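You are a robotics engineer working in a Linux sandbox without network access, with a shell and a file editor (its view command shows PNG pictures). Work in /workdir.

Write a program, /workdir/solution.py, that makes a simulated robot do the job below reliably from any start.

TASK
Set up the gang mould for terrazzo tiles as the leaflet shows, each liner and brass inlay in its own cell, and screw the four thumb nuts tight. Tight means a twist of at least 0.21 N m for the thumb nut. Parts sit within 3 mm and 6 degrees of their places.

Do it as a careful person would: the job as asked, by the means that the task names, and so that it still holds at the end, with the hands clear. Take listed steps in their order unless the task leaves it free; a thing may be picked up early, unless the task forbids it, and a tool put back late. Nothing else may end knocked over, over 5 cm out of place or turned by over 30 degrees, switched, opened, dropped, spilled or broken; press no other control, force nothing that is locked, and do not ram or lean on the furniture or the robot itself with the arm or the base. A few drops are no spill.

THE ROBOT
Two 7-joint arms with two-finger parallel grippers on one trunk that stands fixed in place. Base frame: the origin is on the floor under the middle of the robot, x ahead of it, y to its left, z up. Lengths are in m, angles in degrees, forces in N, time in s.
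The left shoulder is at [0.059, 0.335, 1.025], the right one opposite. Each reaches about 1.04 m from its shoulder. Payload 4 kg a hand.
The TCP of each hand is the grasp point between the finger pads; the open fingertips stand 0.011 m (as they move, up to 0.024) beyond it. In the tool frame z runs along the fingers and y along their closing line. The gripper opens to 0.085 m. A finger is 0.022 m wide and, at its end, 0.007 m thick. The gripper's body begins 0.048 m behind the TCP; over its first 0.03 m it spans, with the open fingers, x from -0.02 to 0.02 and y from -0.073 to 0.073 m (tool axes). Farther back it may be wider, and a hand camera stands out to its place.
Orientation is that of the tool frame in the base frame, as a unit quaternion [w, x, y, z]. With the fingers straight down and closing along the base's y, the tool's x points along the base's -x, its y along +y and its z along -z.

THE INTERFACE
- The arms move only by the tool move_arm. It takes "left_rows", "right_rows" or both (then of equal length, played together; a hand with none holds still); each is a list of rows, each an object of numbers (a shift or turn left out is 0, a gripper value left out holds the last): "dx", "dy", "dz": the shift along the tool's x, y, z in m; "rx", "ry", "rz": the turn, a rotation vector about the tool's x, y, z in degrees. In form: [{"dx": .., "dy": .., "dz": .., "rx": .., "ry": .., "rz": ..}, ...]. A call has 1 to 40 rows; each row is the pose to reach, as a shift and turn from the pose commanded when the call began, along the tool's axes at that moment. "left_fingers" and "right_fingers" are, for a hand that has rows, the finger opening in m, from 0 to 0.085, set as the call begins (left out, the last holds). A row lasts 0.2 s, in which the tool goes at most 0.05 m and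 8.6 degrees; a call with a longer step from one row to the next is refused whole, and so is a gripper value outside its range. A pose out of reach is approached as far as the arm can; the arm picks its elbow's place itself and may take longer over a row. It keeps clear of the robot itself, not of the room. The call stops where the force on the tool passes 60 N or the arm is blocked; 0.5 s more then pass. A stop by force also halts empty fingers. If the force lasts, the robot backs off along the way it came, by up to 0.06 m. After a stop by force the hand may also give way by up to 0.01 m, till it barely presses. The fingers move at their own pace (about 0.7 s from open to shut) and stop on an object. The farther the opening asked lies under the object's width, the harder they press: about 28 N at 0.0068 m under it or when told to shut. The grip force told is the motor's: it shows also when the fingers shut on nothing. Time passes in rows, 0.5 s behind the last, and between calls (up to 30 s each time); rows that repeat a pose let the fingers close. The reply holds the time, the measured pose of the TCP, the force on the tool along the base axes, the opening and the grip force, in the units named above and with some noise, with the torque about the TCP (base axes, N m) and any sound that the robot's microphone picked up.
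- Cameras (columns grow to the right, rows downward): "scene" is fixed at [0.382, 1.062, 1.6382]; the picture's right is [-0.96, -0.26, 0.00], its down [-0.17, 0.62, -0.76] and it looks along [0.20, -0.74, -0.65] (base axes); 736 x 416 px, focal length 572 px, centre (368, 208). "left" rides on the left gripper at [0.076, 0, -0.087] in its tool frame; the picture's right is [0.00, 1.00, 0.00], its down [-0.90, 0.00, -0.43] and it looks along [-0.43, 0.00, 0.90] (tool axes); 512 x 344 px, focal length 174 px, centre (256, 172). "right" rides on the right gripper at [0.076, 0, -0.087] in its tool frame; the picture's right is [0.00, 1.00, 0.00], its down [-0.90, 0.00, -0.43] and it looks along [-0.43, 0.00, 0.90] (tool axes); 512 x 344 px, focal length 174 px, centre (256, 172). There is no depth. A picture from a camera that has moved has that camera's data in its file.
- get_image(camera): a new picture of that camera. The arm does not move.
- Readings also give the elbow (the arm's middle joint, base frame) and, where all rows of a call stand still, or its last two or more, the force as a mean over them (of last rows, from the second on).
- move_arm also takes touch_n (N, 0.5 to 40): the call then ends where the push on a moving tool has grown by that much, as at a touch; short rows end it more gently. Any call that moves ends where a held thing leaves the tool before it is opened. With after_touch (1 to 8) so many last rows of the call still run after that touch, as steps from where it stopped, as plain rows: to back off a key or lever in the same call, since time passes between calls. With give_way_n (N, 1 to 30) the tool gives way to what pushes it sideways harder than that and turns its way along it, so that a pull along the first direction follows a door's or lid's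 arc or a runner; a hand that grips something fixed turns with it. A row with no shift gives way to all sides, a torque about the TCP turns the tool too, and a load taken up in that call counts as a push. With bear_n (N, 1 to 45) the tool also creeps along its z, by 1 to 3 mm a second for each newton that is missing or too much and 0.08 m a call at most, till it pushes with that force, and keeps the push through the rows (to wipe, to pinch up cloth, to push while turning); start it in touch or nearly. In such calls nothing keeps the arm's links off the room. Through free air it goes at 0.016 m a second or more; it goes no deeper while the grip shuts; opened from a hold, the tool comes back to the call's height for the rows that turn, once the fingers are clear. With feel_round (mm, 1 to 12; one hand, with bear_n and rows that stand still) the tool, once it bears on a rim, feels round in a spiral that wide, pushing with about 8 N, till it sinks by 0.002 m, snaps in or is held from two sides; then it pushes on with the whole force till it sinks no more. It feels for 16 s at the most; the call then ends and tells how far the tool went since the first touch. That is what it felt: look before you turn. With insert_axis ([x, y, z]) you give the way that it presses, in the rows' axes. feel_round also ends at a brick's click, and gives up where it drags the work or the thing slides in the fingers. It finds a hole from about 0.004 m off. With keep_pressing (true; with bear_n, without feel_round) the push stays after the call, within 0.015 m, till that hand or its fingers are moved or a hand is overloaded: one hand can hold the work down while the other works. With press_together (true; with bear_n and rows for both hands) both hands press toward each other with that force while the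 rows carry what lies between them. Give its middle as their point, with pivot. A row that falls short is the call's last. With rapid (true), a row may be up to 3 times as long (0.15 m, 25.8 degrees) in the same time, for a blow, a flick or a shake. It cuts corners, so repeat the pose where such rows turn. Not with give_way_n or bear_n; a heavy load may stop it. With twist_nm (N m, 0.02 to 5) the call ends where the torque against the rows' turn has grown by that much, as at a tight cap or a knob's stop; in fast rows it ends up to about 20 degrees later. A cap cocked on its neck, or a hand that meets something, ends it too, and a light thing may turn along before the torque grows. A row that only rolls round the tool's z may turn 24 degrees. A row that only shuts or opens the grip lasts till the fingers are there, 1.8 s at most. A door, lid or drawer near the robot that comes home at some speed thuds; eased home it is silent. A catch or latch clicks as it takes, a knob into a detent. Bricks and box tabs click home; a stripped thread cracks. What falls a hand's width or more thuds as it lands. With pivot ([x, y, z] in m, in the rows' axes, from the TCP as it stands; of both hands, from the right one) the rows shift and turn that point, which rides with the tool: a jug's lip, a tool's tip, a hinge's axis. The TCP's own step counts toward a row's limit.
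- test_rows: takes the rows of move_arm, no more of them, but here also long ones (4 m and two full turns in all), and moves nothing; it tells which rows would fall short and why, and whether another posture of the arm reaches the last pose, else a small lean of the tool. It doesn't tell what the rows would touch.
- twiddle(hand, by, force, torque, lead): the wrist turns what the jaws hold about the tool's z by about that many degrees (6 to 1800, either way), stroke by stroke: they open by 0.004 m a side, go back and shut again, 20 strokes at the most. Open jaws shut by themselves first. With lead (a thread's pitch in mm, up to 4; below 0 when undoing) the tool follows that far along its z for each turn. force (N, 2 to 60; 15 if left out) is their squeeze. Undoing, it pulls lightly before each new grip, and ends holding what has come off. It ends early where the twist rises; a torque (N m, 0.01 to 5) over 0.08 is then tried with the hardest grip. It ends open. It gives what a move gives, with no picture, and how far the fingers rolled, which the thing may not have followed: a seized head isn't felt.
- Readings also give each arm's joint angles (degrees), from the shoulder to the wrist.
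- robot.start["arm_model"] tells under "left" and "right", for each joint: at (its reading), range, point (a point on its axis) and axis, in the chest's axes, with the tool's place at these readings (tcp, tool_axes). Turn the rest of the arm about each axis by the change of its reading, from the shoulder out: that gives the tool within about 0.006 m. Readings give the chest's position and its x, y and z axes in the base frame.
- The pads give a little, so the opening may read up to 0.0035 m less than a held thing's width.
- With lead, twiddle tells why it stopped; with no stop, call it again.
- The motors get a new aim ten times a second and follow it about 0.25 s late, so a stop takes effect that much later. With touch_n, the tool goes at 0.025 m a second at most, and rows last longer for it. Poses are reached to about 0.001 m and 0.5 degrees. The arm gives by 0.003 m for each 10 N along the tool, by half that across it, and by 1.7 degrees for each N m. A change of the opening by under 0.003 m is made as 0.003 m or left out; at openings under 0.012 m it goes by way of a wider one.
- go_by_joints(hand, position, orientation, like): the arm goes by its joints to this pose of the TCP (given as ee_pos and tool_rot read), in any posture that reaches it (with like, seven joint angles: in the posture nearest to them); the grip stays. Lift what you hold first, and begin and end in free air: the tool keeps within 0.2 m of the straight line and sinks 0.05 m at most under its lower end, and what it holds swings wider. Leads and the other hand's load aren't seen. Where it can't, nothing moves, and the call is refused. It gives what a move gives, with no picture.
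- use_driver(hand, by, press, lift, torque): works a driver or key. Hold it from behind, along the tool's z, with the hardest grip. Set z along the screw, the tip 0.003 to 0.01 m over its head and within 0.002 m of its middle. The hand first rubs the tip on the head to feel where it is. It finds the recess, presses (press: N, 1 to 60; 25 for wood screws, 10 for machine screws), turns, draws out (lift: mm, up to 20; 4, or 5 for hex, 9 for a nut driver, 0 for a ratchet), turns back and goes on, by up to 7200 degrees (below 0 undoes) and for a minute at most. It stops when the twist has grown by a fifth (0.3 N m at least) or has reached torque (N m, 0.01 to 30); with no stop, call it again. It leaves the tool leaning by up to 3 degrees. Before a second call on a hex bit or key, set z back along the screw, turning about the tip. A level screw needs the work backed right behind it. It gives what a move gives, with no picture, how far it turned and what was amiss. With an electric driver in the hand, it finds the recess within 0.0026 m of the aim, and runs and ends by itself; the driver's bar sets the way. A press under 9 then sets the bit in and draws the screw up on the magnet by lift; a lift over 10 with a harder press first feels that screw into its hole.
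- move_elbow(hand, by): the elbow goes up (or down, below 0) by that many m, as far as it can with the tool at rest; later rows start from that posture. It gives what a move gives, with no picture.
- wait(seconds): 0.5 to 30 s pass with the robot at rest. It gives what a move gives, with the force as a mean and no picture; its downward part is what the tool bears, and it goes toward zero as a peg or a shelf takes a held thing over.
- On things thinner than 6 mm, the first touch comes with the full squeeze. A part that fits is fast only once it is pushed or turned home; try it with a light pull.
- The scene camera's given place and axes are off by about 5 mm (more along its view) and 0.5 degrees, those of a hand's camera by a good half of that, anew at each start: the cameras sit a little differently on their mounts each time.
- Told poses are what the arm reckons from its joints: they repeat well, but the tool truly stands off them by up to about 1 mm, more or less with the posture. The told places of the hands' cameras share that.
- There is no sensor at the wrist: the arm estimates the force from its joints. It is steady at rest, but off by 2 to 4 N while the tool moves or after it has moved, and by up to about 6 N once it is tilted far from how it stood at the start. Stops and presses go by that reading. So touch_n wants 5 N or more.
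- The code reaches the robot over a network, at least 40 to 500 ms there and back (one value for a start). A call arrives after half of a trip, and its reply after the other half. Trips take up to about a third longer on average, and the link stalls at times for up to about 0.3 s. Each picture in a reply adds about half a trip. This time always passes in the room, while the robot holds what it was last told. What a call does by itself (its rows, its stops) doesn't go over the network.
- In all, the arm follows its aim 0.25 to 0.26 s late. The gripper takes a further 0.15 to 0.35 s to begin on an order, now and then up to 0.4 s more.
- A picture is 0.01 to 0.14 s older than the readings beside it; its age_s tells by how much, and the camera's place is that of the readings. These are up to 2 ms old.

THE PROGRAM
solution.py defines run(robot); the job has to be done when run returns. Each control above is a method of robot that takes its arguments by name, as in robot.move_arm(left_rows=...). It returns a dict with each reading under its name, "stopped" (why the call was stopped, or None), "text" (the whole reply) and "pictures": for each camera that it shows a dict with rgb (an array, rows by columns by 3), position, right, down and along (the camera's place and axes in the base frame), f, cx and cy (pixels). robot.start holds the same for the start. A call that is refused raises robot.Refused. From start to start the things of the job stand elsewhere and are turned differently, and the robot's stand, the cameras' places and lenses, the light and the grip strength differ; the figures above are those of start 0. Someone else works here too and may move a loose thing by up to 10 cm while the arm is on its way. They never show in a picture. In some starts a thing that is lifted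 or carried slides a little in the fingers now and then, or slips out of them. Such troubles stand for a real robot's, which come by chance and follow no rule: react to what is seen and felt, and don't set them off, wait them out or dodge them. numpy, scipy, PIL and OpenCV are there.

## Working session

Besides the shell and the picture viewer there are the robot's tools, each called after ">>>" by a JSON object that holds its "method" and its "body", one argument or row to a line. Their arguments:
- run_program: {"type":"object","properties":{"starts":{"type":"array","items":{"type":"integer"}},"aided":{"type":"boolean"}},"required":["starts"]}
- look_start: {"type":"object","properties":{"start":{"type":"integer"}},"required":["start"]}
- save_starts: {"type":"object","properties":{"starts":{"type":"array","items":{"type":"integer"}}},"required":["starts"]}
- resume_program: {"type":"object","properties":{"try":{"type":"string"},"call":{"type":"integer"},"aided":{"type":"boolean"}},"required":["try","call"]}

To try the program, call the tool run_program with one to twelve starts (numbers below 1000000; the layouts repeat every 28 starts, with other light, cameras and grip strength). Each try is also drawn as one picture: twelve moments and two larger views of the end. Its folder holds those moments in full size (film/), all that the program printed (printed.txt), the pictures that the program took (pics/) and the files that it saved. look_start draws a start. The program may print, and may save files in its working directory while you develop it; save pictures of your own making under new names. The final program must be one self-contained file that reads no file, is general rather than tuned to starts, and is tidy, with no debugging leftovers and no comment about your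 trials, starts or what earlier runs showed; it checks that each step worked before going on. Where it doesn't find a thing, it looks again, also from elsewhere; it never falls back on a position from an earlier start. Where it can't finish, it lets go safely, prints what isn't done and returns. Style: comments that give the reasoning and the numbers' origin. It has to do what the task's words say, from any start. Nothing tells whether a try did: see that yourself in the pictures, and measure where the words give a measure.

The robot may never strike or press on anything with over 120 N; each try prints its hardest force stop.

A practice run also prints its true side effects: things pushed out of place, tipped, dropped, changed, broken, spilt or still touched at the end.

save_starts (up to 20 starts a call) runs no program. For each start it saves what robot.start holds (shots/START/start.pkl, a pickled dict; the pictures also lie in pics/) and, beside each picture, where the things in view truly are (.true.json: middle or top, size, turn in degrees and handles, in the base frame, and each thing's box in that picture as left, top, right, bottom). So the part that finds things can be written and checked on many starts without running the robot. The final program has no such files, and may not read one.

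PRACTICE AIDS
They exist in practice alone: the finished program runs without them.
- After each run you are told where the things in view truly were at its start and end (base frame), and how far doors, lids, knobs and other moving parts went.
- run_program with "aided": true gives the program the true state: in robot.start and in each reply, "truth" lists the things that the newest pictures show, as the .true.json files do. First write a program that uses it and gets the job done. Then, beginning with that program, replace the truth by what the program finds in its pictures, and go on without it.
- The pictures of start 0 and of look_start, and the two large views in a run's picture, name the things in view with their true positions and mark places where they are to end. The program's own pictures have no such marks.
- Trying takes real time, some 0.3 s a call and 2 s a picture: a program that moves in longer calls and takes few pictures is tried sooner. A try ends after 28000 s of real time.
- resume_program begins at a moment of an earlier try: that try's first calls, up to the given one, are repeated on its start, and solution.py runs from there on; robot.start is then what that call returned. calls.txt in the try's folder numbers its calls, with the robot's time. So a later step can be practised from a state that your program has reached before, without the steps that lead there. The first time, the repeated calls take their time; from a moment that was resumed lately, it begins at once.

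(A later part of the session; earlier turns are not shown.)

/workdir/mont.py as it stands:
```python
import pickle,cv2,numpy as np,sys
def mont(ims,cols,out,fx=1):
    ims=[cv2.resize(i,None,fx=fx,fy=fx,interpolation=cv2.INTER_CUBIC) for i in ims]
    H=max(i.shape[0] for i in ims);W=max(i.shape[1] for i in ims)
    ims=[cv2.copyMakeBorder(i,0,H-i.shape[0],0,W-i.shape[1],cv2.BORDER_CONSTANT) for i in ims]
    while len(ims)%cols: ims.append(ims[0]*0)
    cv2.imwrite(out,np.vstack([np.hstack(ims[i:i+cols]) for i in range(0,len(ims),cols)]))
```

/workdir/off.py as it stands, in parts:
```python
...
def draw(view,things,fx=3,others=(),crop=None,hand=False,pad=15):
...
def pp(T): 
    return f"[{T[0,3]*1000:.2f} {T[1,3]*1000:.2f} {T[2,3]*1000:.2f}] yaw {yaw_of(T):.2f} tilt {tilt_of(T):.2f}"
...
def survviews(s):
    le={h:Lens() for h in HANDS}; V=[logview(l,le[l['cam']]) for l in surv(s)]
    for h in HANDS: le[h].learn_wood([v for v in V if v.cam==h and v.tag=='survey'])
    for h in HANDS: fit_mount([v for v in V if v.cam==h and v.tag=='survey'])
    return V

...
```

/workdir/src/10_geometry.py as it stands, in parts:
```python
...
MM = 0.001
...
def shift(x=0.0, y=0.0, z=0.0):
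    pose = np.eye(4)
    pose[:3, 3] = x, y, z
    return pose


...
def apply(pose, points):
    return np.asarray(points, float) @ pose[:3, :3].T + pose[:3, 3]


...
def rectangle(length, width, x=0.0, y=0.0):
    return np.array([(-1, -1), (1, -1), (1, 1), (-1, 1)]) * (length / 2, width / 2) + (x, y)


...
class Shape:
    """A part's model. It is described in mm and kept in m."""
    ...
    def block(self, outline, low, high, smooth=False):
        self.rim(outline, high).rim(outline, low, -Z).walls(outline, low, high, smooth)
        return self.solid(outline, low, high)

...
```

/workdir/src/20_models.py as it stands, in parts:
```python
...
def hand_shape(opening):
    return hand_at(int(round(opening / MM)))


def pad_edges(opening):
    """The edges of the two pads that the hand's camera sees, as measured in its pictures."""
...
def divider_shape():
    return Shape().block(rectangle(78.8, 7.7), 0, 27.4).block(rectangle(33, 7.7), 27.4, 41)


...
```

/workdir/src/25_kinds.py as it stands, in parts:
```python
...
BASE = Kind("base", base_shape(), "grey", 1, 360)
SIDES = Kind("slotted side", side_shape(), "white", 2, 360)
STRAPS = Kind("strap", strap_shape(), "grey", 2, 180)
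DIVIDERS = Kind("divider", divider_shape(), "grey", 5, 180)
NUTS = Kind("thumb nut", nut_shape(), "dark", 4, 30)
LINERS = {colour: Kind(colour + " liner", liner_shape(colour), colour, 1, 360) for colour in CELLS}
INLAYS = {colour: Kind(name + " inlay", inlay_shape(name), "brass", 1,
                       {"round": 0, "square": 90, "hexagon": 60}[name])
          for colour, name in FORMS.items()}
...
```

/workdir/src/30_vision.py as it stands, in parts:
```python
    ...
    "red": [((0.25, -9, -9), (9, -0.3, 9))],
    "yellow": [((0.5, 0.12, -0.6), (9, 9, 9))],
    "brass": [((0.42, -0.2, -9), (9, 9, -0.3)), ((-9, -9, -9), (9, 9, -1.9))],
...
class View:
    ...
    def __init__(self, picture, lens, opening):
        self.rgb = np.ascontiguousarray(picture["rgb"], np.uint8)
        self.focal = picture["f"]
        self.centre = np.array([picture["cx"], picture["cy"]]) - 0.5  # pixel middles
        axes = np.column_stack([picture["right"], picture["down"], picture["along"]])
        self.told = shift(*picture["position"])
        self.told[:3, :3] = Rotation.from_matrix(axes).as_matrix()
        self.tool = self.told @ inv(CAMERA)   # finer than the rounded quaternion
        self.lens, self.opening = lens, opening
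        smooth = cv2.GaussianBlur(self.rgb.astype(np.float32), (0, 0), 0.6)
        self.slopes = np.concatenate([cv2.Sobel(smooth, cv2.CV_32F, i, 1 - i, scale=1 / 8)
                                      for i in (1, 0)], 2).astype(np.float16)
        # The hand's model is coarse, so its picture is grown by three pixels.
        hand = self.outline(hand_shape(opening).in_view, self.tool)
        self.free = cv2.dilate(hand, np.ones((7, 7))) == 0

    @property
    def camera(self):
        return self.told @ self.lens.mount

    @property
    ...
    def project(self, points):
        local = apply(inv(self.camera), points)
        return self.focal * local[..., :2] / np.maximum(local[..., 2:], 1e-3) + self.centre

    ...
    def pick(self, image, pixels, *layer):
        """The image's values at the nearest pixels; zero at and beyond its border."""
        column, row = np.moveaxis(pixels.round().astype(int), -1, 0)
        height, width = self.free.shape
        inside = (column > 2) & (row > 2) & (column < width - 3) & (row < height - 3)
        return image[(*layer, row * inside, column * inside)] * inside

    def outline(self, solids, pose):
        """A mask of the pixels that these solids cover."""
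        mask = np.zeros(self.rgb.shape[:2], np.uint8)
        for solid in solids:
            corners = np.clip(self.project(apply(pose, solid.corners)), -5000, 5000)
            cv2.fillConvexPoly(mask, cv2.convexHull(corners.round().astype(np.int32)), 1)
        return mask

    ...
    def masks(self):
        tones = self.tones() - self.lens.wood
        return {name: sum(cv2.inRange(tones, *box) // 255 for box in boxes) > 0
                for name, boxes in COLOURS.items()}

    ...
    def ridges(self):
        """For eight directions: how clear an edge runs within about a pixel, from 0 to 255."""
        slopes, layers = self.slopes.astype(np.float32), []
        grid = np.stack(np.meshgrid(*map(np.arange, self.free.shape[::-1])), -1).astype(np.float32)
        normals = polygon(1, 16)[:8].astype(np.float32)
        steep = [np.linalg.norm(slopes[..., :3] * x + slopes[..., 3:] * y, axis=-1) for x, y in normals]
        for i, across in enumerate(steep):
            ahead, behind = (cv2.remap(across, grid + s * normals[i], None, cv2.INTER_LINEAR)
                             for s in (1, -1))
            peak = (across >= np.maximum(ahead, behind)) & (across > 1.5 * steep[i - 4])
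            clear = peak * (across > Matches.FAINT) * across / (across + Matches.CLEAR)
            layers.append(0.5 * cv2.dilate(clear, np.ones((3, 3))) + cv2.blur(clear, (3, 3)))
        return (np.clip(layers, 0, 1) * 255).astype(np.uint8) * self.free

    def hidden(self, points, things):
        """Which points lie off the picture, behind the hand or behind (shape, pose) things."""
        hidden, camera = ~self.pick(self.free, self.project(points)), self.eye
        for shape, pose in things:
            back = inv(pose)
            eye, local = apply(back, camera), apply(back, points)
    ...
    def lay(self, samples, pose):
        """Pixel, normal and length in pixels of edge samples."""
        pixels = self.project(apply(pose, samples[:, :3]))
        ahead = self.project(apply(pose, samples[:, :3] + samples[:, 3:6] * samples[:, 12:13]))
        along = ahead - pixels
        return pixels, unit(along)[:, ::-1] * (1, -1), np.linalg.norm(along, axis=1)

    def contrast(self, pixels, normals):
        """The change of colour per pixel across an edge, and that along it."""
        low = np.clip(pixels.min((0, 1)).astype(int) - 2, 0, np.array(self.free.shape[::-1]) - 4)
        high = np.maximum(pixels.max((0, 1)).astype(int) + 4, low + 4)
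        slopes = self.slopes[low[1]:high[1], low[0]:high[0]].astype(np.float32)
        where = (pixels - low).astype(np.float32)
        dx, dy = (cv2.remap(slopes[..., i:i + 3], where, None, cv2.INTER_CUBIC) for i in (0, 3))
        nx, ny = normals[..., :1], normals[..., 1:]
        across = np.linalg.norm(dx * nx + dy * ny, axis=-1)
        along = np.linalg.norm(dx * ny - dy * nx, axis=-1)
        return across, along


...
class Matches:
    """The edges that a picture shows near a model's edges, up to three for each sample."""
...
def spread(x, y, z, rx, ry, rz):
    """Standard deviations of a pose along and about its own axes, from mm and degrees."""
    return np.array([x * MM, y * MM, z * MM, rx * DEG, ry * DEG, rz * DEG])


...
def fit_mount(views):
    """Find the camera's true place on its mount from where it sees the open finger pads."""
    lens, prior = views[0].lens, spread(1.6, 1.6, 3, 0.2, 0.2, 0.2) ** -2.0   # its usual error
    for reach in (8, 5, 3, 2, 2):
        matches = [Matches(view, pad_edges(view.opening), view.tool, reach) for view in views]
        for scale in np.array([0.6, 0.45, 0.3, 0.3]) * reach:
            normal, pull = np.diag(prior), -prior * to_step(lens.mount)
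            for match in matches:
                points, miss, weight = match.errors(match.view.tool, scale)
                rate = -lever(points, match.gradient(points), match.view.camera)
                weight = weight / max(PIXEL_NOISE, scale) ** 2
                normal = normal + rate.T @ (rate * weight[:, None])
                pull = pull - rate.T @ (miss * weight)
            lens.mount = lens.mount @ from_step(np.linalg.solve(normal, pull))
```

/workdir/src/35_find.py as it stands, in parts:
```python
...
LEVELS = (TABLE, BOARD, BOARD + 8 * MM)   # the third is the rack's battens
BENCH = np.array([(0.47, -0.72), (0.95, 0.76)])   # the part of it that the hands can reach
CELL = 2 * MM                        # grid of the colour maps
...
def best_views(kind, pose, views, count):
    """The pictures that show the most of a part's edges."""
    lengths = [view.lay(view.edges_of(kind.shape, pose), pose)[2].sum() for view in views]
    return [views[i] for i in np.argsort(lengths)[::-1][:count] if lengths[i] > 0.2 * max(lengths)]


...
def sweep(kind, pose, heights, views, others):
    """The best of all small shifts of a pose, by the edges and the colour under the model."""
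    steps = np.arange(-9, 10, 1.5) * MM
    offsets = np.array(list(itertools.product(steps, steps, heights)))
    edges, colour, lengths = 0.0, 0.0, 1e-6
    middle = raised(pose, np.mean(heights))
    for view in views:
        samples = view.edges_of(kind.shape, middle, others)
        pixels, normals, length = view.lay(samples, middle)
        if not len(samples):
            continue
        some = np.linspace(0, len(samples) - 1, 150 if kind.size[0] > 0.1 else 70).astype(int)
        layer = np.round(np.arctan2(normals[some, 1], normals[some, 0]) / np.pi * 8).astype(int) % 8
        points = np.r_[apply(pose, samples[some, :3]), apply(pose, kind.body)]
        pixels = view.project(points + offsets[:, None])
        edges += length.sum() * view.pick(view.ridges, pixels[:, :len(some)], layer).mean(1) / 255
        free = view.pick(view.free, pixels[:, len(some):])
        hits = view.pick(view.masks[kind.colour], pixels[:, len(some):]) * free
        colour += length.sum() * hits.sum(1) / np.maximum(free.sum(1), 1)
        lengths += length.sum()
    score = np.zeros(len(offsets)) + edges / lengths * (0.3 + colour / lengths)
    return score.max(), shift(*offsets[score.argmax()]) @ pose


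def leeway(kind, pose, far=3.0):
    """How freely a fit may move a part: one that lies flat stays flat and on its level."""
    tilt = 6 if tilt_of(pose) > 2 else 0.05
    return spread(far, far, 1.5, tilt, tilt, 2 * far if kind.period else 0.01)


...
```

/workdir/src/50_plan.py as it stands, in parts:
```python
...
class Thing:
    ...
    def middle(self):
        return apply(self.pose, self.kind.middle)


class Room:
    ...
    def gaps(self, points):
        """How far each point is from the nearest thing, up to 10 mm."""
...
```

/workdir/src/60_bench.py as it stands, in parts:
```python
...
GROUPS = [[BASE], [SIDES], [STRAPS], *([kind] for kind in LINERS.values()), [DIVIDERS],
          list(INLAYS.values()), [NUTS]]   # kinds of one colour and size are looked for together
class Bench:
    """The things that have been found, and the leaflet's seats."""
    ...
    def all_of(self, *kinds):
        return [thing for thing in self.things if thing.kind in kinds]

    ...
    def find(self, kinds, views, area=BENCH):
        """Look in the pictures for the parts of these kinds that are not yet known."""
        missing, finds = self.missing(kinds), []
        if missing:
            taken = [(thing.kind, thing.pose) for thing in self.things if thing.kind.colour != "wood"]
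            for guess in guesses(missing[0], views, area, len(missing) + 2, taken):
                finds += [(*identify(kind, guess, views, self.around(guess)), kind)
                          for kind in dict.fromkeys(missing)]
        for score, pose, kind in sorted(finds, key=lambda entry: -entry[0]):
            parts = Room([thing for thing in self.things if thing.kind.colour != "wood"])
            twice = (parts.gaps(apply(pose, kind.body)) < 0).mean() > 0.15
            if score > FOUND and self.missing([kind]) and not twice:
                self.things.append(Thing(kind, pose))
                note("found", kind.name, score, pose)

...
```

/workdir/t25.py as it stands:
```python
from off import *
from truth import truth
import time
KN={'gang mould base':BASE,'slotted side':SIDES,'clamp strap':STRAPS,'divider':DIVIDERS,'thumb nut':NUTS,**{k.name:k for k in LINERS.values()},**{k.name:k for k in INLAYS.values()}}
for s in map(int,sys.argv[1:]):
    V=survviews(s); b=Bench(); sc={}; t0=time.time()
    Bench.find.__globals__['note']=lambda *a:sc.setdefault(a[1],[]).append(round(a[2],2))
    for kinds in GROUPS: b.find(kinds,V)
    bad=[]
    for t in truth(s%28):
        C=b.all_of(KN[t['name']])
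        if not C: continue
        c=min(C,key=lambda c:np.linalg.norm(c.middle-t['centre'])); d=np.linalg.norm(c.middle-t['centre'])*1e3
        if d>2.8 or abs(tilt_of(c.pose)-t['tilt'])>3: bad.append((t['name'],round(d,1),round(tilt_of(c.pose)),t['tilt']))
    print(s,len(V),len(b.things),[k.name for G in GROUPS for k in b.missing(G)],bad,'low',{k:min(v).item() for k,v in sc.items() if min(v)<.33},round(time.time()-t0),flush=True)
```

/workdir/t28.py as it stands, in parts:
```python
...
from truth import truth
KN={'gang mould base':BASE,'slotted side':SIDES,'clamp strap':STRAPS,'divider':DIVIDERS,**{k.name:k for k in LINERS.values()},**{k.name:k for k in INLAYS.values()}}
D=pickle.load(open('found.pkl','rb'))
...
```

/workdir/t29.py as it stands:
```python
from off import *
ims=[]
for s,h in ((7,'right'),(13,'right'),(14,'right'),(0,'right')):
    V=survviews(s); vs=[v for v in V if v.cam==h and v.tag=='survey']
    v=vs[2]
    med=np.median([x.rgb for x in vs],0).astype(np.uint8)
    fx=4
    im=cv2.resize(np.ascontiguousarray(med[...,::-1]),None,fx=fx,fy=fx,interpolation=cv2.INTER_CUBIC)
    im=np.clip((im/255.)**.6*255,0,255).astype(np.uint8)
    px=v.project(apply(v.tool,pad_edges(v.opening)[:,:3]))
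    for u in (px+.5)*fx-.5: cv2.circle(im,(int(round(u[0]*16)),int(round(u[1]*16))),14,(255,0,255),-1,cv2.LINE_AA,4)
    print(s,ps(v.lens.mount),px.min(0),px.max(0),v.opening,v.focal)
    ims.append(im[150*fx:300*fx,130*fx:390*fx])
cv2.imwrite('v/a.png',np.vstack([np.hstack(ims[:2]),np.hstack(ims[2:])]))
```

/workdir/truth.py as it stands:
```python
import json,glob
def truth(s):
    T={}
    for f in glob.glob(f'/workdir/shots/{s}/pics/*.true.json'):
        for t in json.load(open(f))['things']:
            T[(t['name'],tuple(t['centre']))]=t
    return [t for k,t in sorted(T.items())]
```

View /workdir/v/a.png

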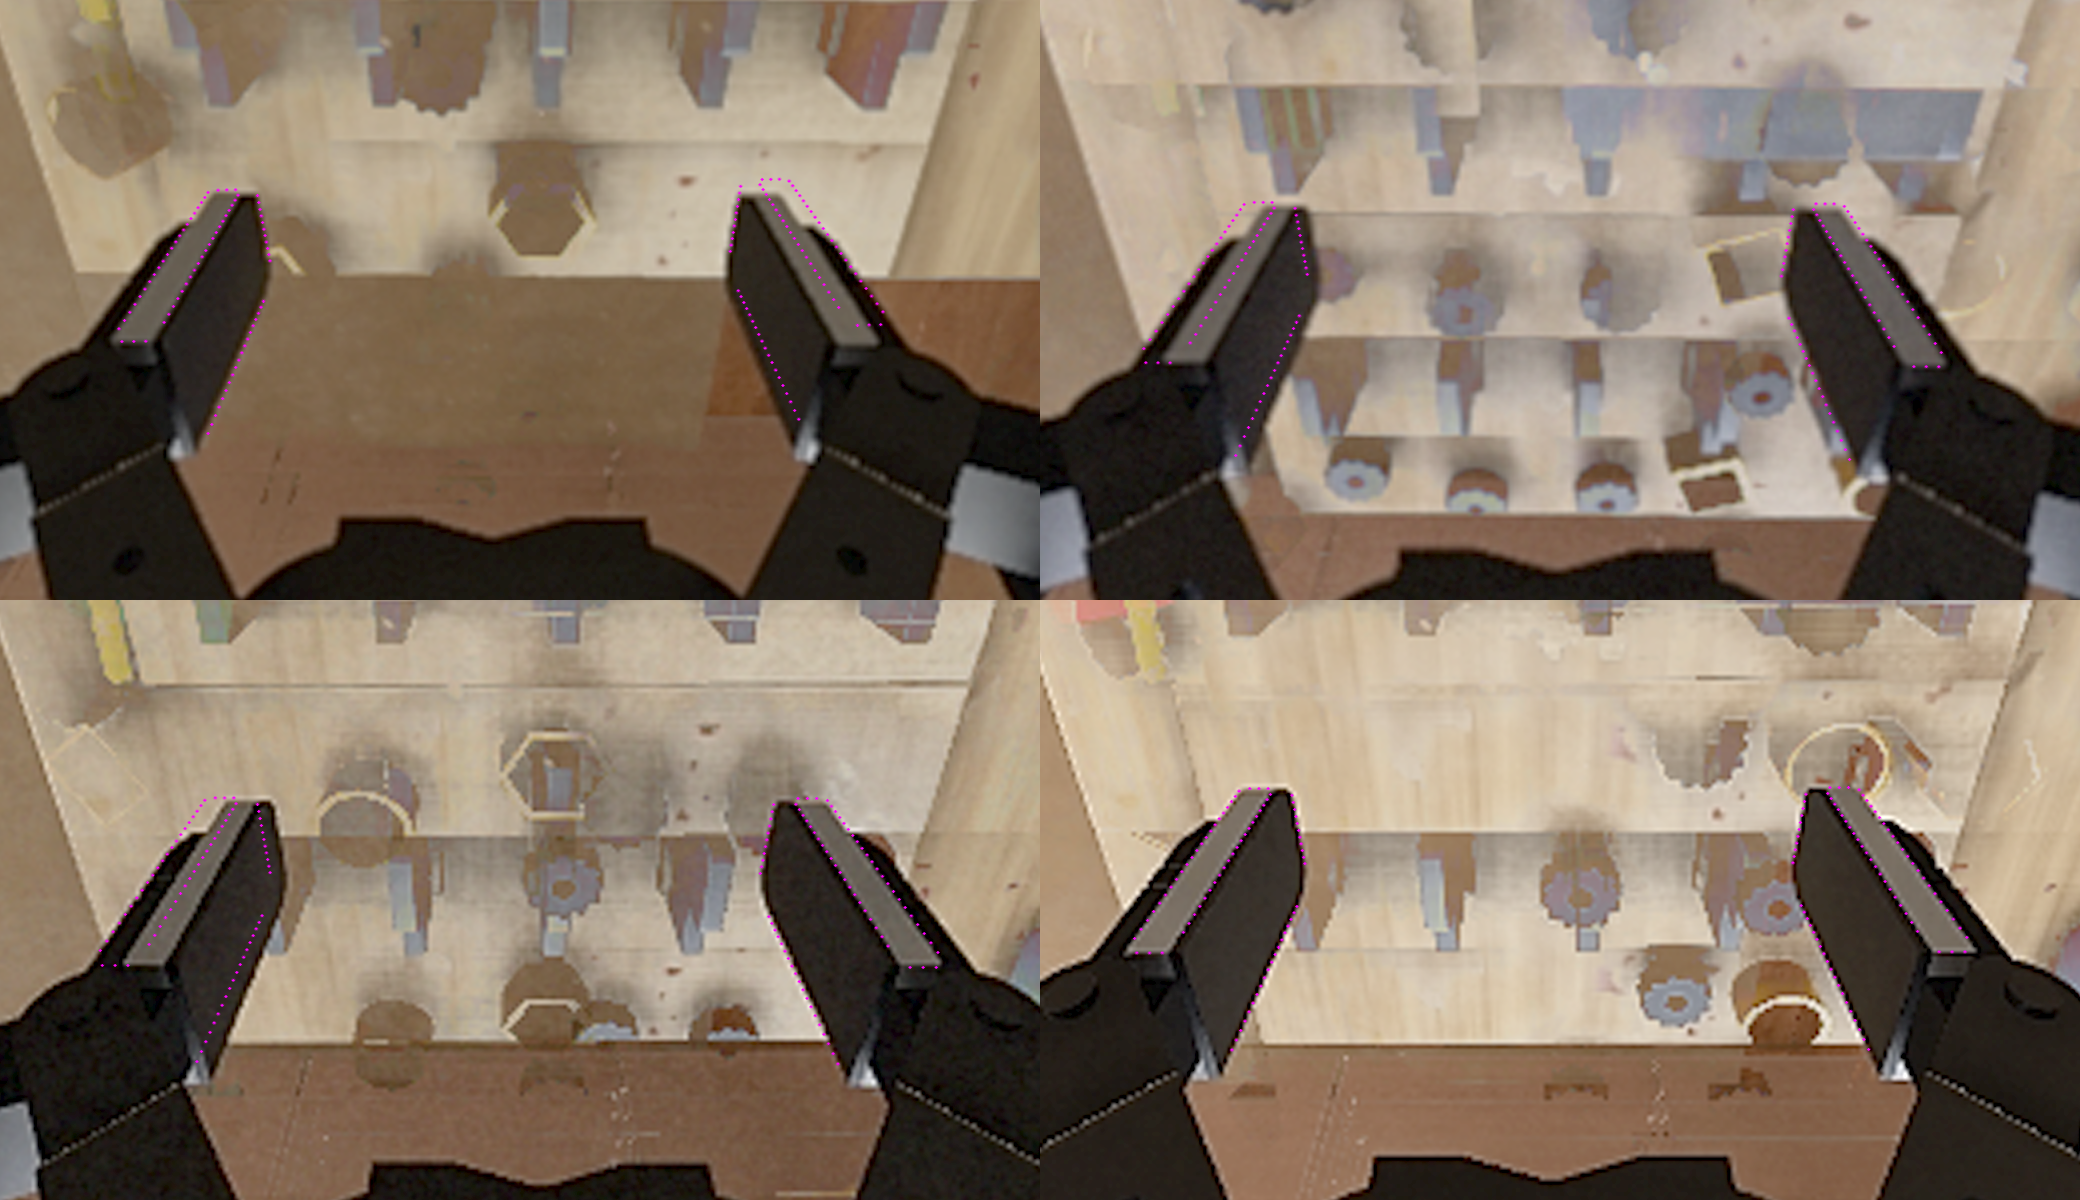

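```bash
cd /workdir; python3 - <<'E'
import re
p='src/30_vision.py'; s=open(p).read()
s=s.replace('''                                      for i in (1, 0)], 2).astype(np.float16)
        # The hand's model is coarse, so its picture is grown by three pixels.
        hand = self.outline(hand_shape(opening).in_view, self.tool)
        self.free = cv2.dilate(hand, np.ones((7, 7))) == 0
''','''                                      for i in (1, 0)], 2).astype(np.float16)
        self.size = np.array(self.rgb.shape[1::-1])

    @functools.cached_property
    def free(self):
        """The pixels that the hand leaves free; its model is coarse, so it is grown by three."""
        hand = self.outline(hand_shape(self.opening).in_view, self.tool)
        return cv2.dilate(hand, np.ones((7, 7))) == 0
''')
s=s.replace('''        height, width = self.free.shape
''','''        width, height = self.size
''')
s=s.replace("np.meshgrid(*map(np.arange, self.free.shape[::-1]))","np.meshgrid(*map(np.arange, self.size))")
s=s.replace("np.array(self.free.shape[::-1]) - 4)","self.size - 4)")
s=s.replace('''        return (np.clip(layers, 0, 1) * 255).astype(np.uint8) * self.free
''','''        return (np.clip(layers, 0, 1) * 255).astype(np.uint8)

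    def ridge_at(self, pixels, normals):
        """How clearly edges with these normals show at the pixels, from 0 to 1."""
        layer = np.round(np.arctan2(normals[:, 1], normals[:, 0]) / np.pi * 8).astype(int) % 8
        return self.pick(self.ridges, pixels, layer) / 255
''')
s=s.replace('''    for reach in (8, 5, 3, 2, 2):
        matches = [Matches(view, pad_edges''','''    # The pads have parallel edges a few pixels apart, so all likely shifts are tried first.
    steps = np.arange(-7, 7.1, 0.7) * MM
    offsets, score = np.array(list(itertools.product(steps, steps, 1.5 * steps[::2]))), 0.0
    for view in views:
        samples = pad_edges(view.opening)
        points = apply(view.tool, samples[:, :3]) - (offsets @ view.told[:3, :3].T)[:, None]
        score += view.ridge_at(view.project(points), view.lay(samples, view.tool)[1]).mean(1)
    lens.mount = shift(*offsets[score.argmax()])
    for reach in (2, 1.5, 1.5):
        matches = [Matches(view, pad_edges''')
open(p,'w').write(s)
p='src/35_find.py'; s=open(p).read()
s=s.replace('''        layer = np.round(np.arctan2(normals[some, 1], normals[some, 0]) / np.pi * 8).astype(int) % 8
''','')
s=s.replace('''        edges += length.sum() * view.pick(view.ridges, pixels[:, :len(some)], layer).mean(1) / 255
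        free = view.pick(view.free, pixels[:, len(some):])
        hits = view.pick(view.masks[kind.colour], pixels[:, len(some):]) * free
        colour += length.sum() * hits.sum(1) / np.maximum(free.sum(1), 1)
''','''        free, count = view.pick(view.free, pixels), len(some)
        ridges = view.ridge_at(pixels[:, :count], normals[some]) * free[:, :count]
        hits = view.pick(view.masks[kind.colour], pixels[:, count:]) * free[:, count:]
        edges += length.sum() * ridges.mean(1)
        colour += length.sum() * hits.sum(1) / np.maximum(free[:, count:].sum(1), 1)
''')
open(p,'w').write(s)
E
time python3 t28.py
```

```text
0 l pad [-1.   -2.7   2.81  0.22  0.04  0.12] true-pad [-1.44  0.22  0.96 -0.15  0.21 -0.17] at120 [-0.9  0.5  0.9] at210 [-0.8  0.8  1.1] f 174
0 r pad [-0.5   1.91  1.38  0.11 -0.12  0.12] true-pad [ 1.15  1.92 -0.04  0.18 -0.21 -0.01] at120 [0.7 1.5 0. ] at210 [ 0.4  1.3 -0.2] f 174
1 l pad [-1.67  1.28 -1.16  0.09 -0.07 -0.05] true-pad [ 0.09  0.03  0.54 -0.14  0.16  0.06] at120 [0.4 0.3 0.5] at210 [0.7 0.5 0.7] f 174
1 r pad [ 0.94  0.32 -1.51  0.11  0.03  0.06] true-pad [ 1.22 -0.02 -0.61 -0.33 -0.15 -0.08] at120 [ 0.9  0.7 -0.7] at210 [ 0.6  1.2 -0.3] f 174
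2 l pad [ 1.77 -0.06  2.58 -0.07  0.04 -0.03] true-pad [ 0.63  0.06  0.92 -0.28 -0.02  0.05] at120 [0.6 0.6 0.8] at210 [0.6 1.1 1.2] f 174
2 r pad [-0.58 -0.41  0.01  0.09 -0.01  0.15] true-pad [ 1.83  0.85 -0.03 -0.2  -0.5  -0.35] at120 [ 0.9  1.3 -0.1] at210 [-0.3  1.6  0.1] f 174
3 l pad [ 0.61  0.11 -1.84  0.14 -0.21 -0.09] true-pad [-0.64  0.25  0.29 -0.06  0.02 -0.01] at120 [-0.6  0.4  0.3] at210 [-0.6  0.5  0.3] f 174
3 r pad [-0.54  1.44 -2.17  0.3   0.14 -0.16] true-pad [ 1.    1.63  0.27 -0.09 -0.09 -0.03] at120 [0.8 1.8 0.2] at210 [0.7 2.  0.3] f 174
7 l pad [-0.89  0.55  2.52  0.21 -0.09  0.04] true-pad [-1.13  1.07  0.98  0.05  0.09  0.12] at120 [-1.  1.  1.] at210 [-0.7  0.9  0.9] f 174
7 r pad [ 1.01 -0.09 -7.42  0.18  0.06 -0.15] true-pad [ 1.57  0.77 -0.77  0.08 -0.33 -0.08] at120 [ 0.9  0.6 -0.7] at210 [ 0.3  0.5 -0.8] f 174
8 l pad [ 1.31  1.92  2.73  0.18 -0.06 -0.14] true-pad [-0.89  0.5  -0.03 -0.18  0.08  0.03] at120 [-0.7  0.9 -0.1] at210 [-0.6  1.2  0.1] f 174
8 r pad [ 0.57 -0.26 -2.95  0.17 -0.06  0.09] true-pad [ 2.24  2.02 -0.93  0.25 -0.16 -0.01] at120 [ 1.9  1.5 -0.8] at210 [ 1.7  1.1 -1.1] f 174
11 l pad [ 2.61  2.59 -3.46  0.01  0.12 -0.21] true-pad [-0.08  0.48  1.06 -0.02  0.03  0.02] at120 [-0.   0.5  1. ] at210 [0.  0.6 1.1] f 174
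11 r pad [ 1.97 -0.64  4.75  0.17 -0.09 -0.06] true-pad [-0.96  1.05  0.83  0.06  0.1  -0.14] at120 [-0.7  0.9  0.8] at210 [-0.7  0.8  0.8] f 174
13 l pad [ 1.77  2.79  0.45 -0.02  0.24 -0.2 ] true-pad [-1.76  1.68  1.72 -0.12 -0.22  0.39] at120 [-2.4  1.9  1.7] at210 [-2.2  2.1  1.8] f 174
13 r pad [-1.17 -1.91 -5.51  0.24 -0.15 -0.18] true-pad [ 0.83  0.02 -0.15 -0.18 -0.29 -0.22] at120 [ 0.3  0.4 -0.2] at210 [-0.4  0.7 -0. ] f 174
14 l pad [-2.02 -0.37  3.07  0.12  0.11  0.  ] true-pad [-0.85 -0.17  0.34  0.01  0.37 -0.31] at120 [ 0.  -0.2  0.3] at210 [ 0.2 -0.2  0.3] f 174
14 r pad [-3.05 -0.99 -1.58 -0.06 -0.2   0.06] true-pad [ 1.96  0.8   0.01 -0.04 -0.03  0.08] at120 [ 1.9  0.9 -0. ] at210 [1.9 1.  0. ] f 174
19 l pad [-0.84  0.61 -1.51  0.07 -0.09  0.06] true-pad [-0.7  -0.95 -0.33 -0.18  0.01  0.22] at120 [-0.8 -0.6 -0.4] at210 [-0.5 -0.3 -0.2] f 174
19 r pad [-0.44 -2.62  2.12  0.13 -0.1   0.1 ] true-pad [ 1.85 -0.77 -0.91 -0.16 -0.57 -0.11] at120 [ 0.7 -0.4 -1. ] at210 [-0.3 -0.2 -0.8] f 174
22 l pad [-2.91 -1.58  2.53  0.26  0.05 -0.16] true-pad [-0.63  1.32  0.67  0.09  0.18 -0.11] at120 [-0.2  1.1  0.7] at210 [-0.1  1.   0.6] f 174
22 r pad [ 1.65  0.82  3.98  0.09 -0.13  0.11] true-pad [ 0.7   0.08 -0.8  -0.33 -0.36 -0.04] at120 [-0.   0.8 -0.9] at210 [-0.7  1.3 -0.5] f 174
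24 l pad [-1.29 -1.07  2.62  0.1   0.06  0.2 ] true-pad [-0.72 -0.58  0.36  0.01 -0.13  0.19] at120 [-1.1 -0.6  0.4] at210 [-1.  -0.6  0.3] f 174
24 r pad [-1.14  0.81 -1.17  0.16 -0.16  0.14] true-pad [ 4.48  2.04 -2.25 -0.16 -0.76 -0.29] at120 [ 3.   2.4 -2.3] at210 [ 1.4  2.6 -2.1] f 174
real	0m19.706s
user	0m19.294s
sys	0m1.156s
```

```bash
cd /workdir; sed -i "s/for s,h in ((7,'right'),(13,'right'),(14,'right'),(0,'right')):/for s,h in ((7,'right'),(13,'left'),(24,'right'),(8,'right')):/" t29.py; python3 t29.py
```

```text
7 [ 1.01 -0.09 -7.42  0.18  0.06 -0.15] [159.0973181  197.66212604] [347.31330483 258.01567165] 0.0853 173.6
13 [ 1.77  2.79  0.45 -0.02  0.24 -0.2 ] [147.83645675 194.37490012] [353.44316388 259.05093834] 0.0853 173.6
24 [-1.14  0.81 -1.17  0.16 -0.16  0.14] [157.78109079 197.63947895] [359.41203025 261.72468876] 0.0852 173.6
8 [ 0.57 -0.26 -2.95  0.17 -0.06  0.09] [156.05711893 198.87999031] [353.30658223 261.96564228] 0.0851 173.6
```

View /workdir/v/a.png

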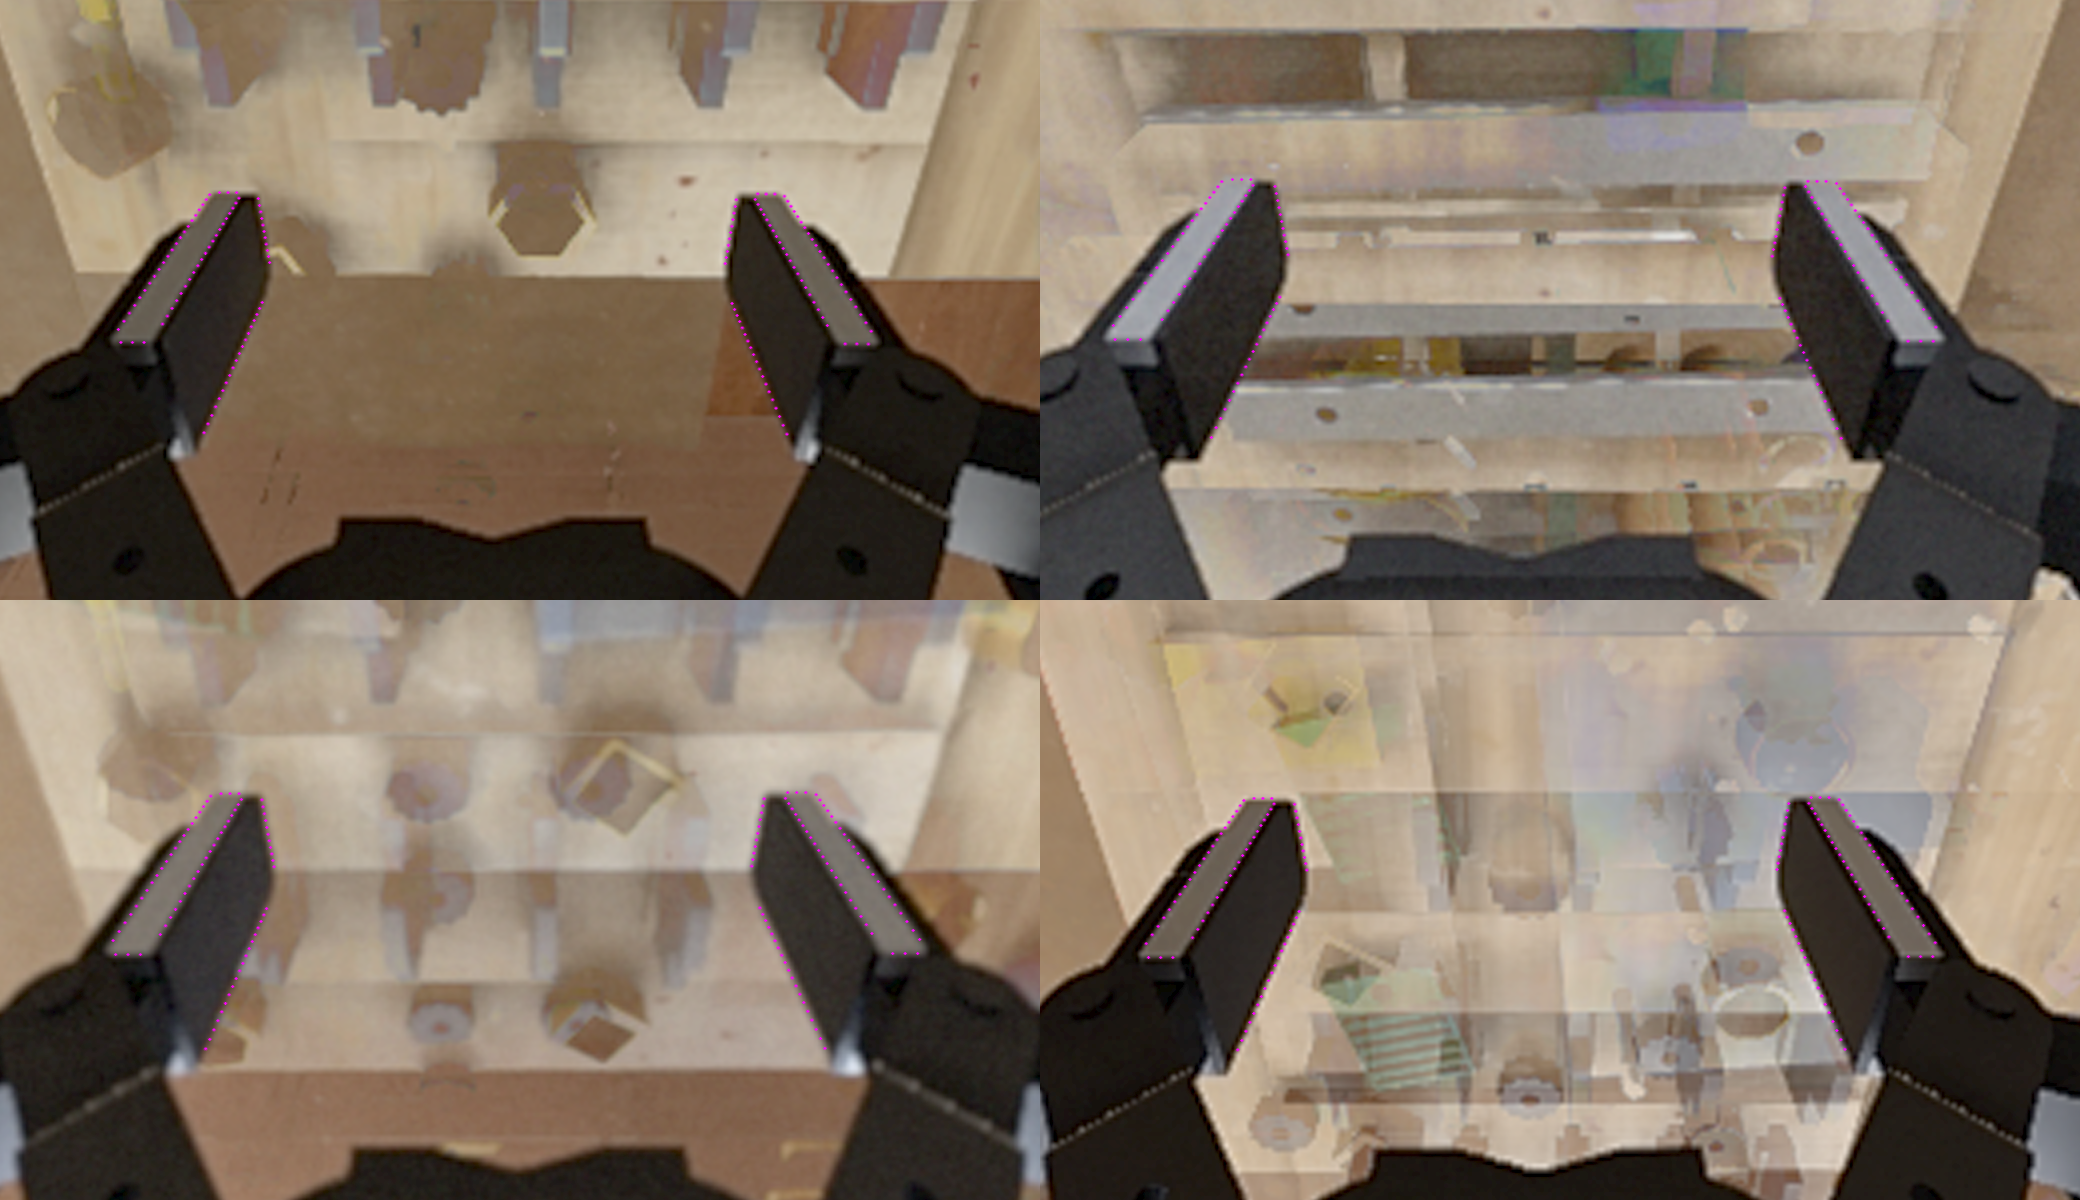

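```bash
cd /workdir; python3 - <<'E'
p='src/30_vision.py'; s=open(p).read()
s=s.replace('"yellow": [((0.5, 0.12, -0.6), (9, 9, 9))],','"yellow": [((0.2, 0.13, -0.6), (9, 9, 9))],')
open(p,'w').write(s)
p='src/20_models.py'; s=open(p).read()
s=s.replace('''    return Shape().block(rectangle(78.8, 7.7), 0, 27.4).block(rectangle(33, 7.7), 27.4, 41)
''','''    shape = Shape().block(rectangle(78.8, 7.7), 0, 27.4).block(rectangle(33, 7.7), 27.4, 41)
    # No edge shows where tab and body are flush, nor at the foot, which stands in a cradle.
    x, _, z = shape.samples[:, :3].T / MM
    shape.samples = shape.samples[~((abs(x) < 16.6) & (abs(z - 27.4) < 0.1) | (abs(x) < 32) & (z < 0.1))]
    return shape
''')
open(p,'w').write(s)
p='src/35_find.py'; s=open(p).read()
s=s.replace('BENCH = np.array([(0.47, -0.72), (0.95, 0.76)])','BENCH = np.array([(0.49, -0.72), (0.95, 0.76)])')
s=s.replace('''    return spread(far, far, 1.5, tilt, tilt, 2 * far if kind.period else 0.01)''','''    return spread(far, far, 1.5 if tilt > 1 else 0.2, tilt, tilt, 2 * far if kind.period else 0.01)''')
open(p,'w').write(s)
p='src/60_bench.py'; s=open(p).read()
s=s.replace('len(missing) + 2, taken','len(missing) + 4, taken')
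s=s.replace("(parts.gaps(apply(pose, kind.body)) < 0).mean() > 0.15","(parts.gaps(apply(pose, kind.body) + 2 * MM * Z) < 0).mean() > 0.15")
open(p,'w').write(s)
E
(python3 t25.py 0 1 2 3 7 8 > o1.txt &  python3 t25.py 11 13 14 19 22 24 > o2.txt; wait); cat o1.txt o2.txt; grep -h "left the\|leaves\|slip" runs/*/printed.txt | cut -c1-250 | sort | uniq -c | sort -rn | head
```

```text
0 16 21 [] [('divider', np.float64(2.9), 0, 0), ('green liner', np.float64(10.2), 0, 0)] low {} 17
1 16 21 [] [] low {} 18
2 16 21 [] [('red liner', np.float64(10.1), 0, 0), ('square inlay', np.float64(1.5), 30, 25)] low {} 17
3 16 21 [] [('hexagon inlay', np.float64(274.5), 0, 18), ('round inlay', np.float64(272.4), 25, 0)] low {'divider': 0.3} 16
7 16 21 [] [('green liner', np.float64(9.5), 0, 0), ('red liner', np.float64(3.8), 12, 13), ('round inlay', np.float64(1.0), 29, 24)] low {'divider': 0.31} 16
8 12 21 [] [] low {} 15
11 16 21 [] [('green liner', np.float64(3.7), 0, 0)] low {} 16
13 16 21 [] [('blue liner', np.float64(3.1), 0, 0), ('clamp strap', np.float64(3.8), 0, 0), ('clamp strap', np.float64(3.2), 0, 0), ('divider', np.float64(4.3), 0, 0), ('hexagon inlay', np.float64(1.6), 30, 24), ('slotted side', np.float64(3.3), 0, 0)] low {'divider': 0.32} 17
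14 16 21 [] [('divider', np.float64(2.8), 0, 0)] low {'divider': 0.32} 17
19 16 21 [] [('divider', np.float64(3.3), 0, 0), ('hexagon inlay', np.float64(0.8), 27, 22), ('square inlay', np.float64(347.3), 32, 0)] low {'divider': 0.31, 'thumb nut': 0.27} 16
22 16 21 [] [] low {} 16
24 12 21 [] [('green liner', np.float64(11.6), 0, 0), ('round inlay', np.float64(3.8), 26, 22), ('slotted side', np.float64(1.5), 0, 5), ('square inlay', np.float64(8.5), 0, 0)] low {'slotted side': 0.32, 'divider': 0.31} 14
      1 move left [0.7544 0.0254 0.7793] err mm [-4.2 -0.2 -1. ] deg [-0.    0.63 -0.06] stopped in row 7 (left hand): the held thing left the tool; the commanded pose is now the measured one [] F [-1.0, 1.1, -0.7] w 0.048 J [35.2, 62.2, 16.3, 60.0, -4.0, 37
      1 it turns too hard, or the strokes slip, at about 0.46 N m
      1 h 0.90 xy [670.8 129. ] l [671.5 129.2 815.1] e [0. 0. 0.] [0. 0. 0.] F [ 1.   0.  -1.1] Tq [-0.06, -0.05, 0.12] w 44.4 0.1 t 1001.8 it turns too hard, or the strokes slip, at about 0.46 N m 
      1 ['time_s: 1001.8', 'fingers rolled: 263.0', 'strokes: 5', 'stopped: it turns too hard, or the strokes slip, at about 0.46 N m']
```

```bash
cd /workdir; cat > t30.py <<'E'
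from off import *
from truth import truth
KN={'gang mould base':BASE,'slotted side':SIDES,'clamp strap':STRAPS,'divider':DIVIDERS,'thumb nut':NUTS,**{k.name:k for k in LINERS.values()},**{k.name:k for k in INLAYS.values()}}
ims=[]
for a in sys.argv[1:]:
    s,name=a.split(':'); s=int(s)
    V=survviews(s); b=Bench(); sc={}
    Bench.find.__globals__['note']=lambda *a:sc.setdefault(a[1],[]).append(round(a[2],2))
    for kinds in GROUPS:
        b.find(kinds,V)
        if KN[name] in kinds: break
    for t in truth(s%28):
        if t['name']==name: print(t['centre'],t['yaw'],t['tilt'])
    for c in b.all_of(KN[name]):
        print(a,pp(c.pose),c.middle.round(4),sc[c.kind.name])
        row=[]
        for v in best_views(c.kind,c.pose,V,3):
            im=draw(v,[(c.kind.shape,c.pose)],fx=4,crop=True); row.append(cv2.resize(im,(400,int(400*im.shape[0]/im.shape[1])))[:400])
            row[-1]=np.pad(row[-1],((0,400-len(row[-1])),(0,0),(0,0)))
        ims.append(np.vstack(row+[np.zeros((400,400,3),np.uint8)]*(3-len(row))))
cv2.imwrite('v/a.png',np.hstack(ims))
E
python3 t30.py "0:green liner" "2:red liner" "3:round inlay" "19:square inlay" "24:square inlay"
```

```text
[0.61, -0.07, 0.755] -14.0 0
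0:green liner [606.06 -70.66 740.07] yaw -13.75 tilt 0.01 [ 0.6061 -0.0707  0.7456] [np.float64(0.42)]
[0.568, -0.057, 0.756] 71.0 0
2:red liner [562.81 -54.83 740.16] yaw 71.28 tilt 0.02 [ 0.5628 -0.0548  0.7477] [np.float64(0.46)]
[0.804, -0.414, 0.758] -140.0 0
3:round inlay [537.52 -382.25 748.42] yaw 0.31 tilt 25.40 [ 0.5334 -0.3824  0.757 ] [np.float64(0.45)]
[0.699, -0.382, 0.758] -24.0 0
19:square inlay [555.27 -693.18 749.66] yaw 0.64 tilt 31.55 [ 0.5553 -0.6982  0.7578] [np.float64(0.43)]
[0.71, -0.172, 0.758] -124.0 0
24:square inlay [708.69 -172.79 740.10] yaw 54.14 tilt 0.00 [ 0.7087 -0.1728  0.7496] [np.float64(0.35)]
```

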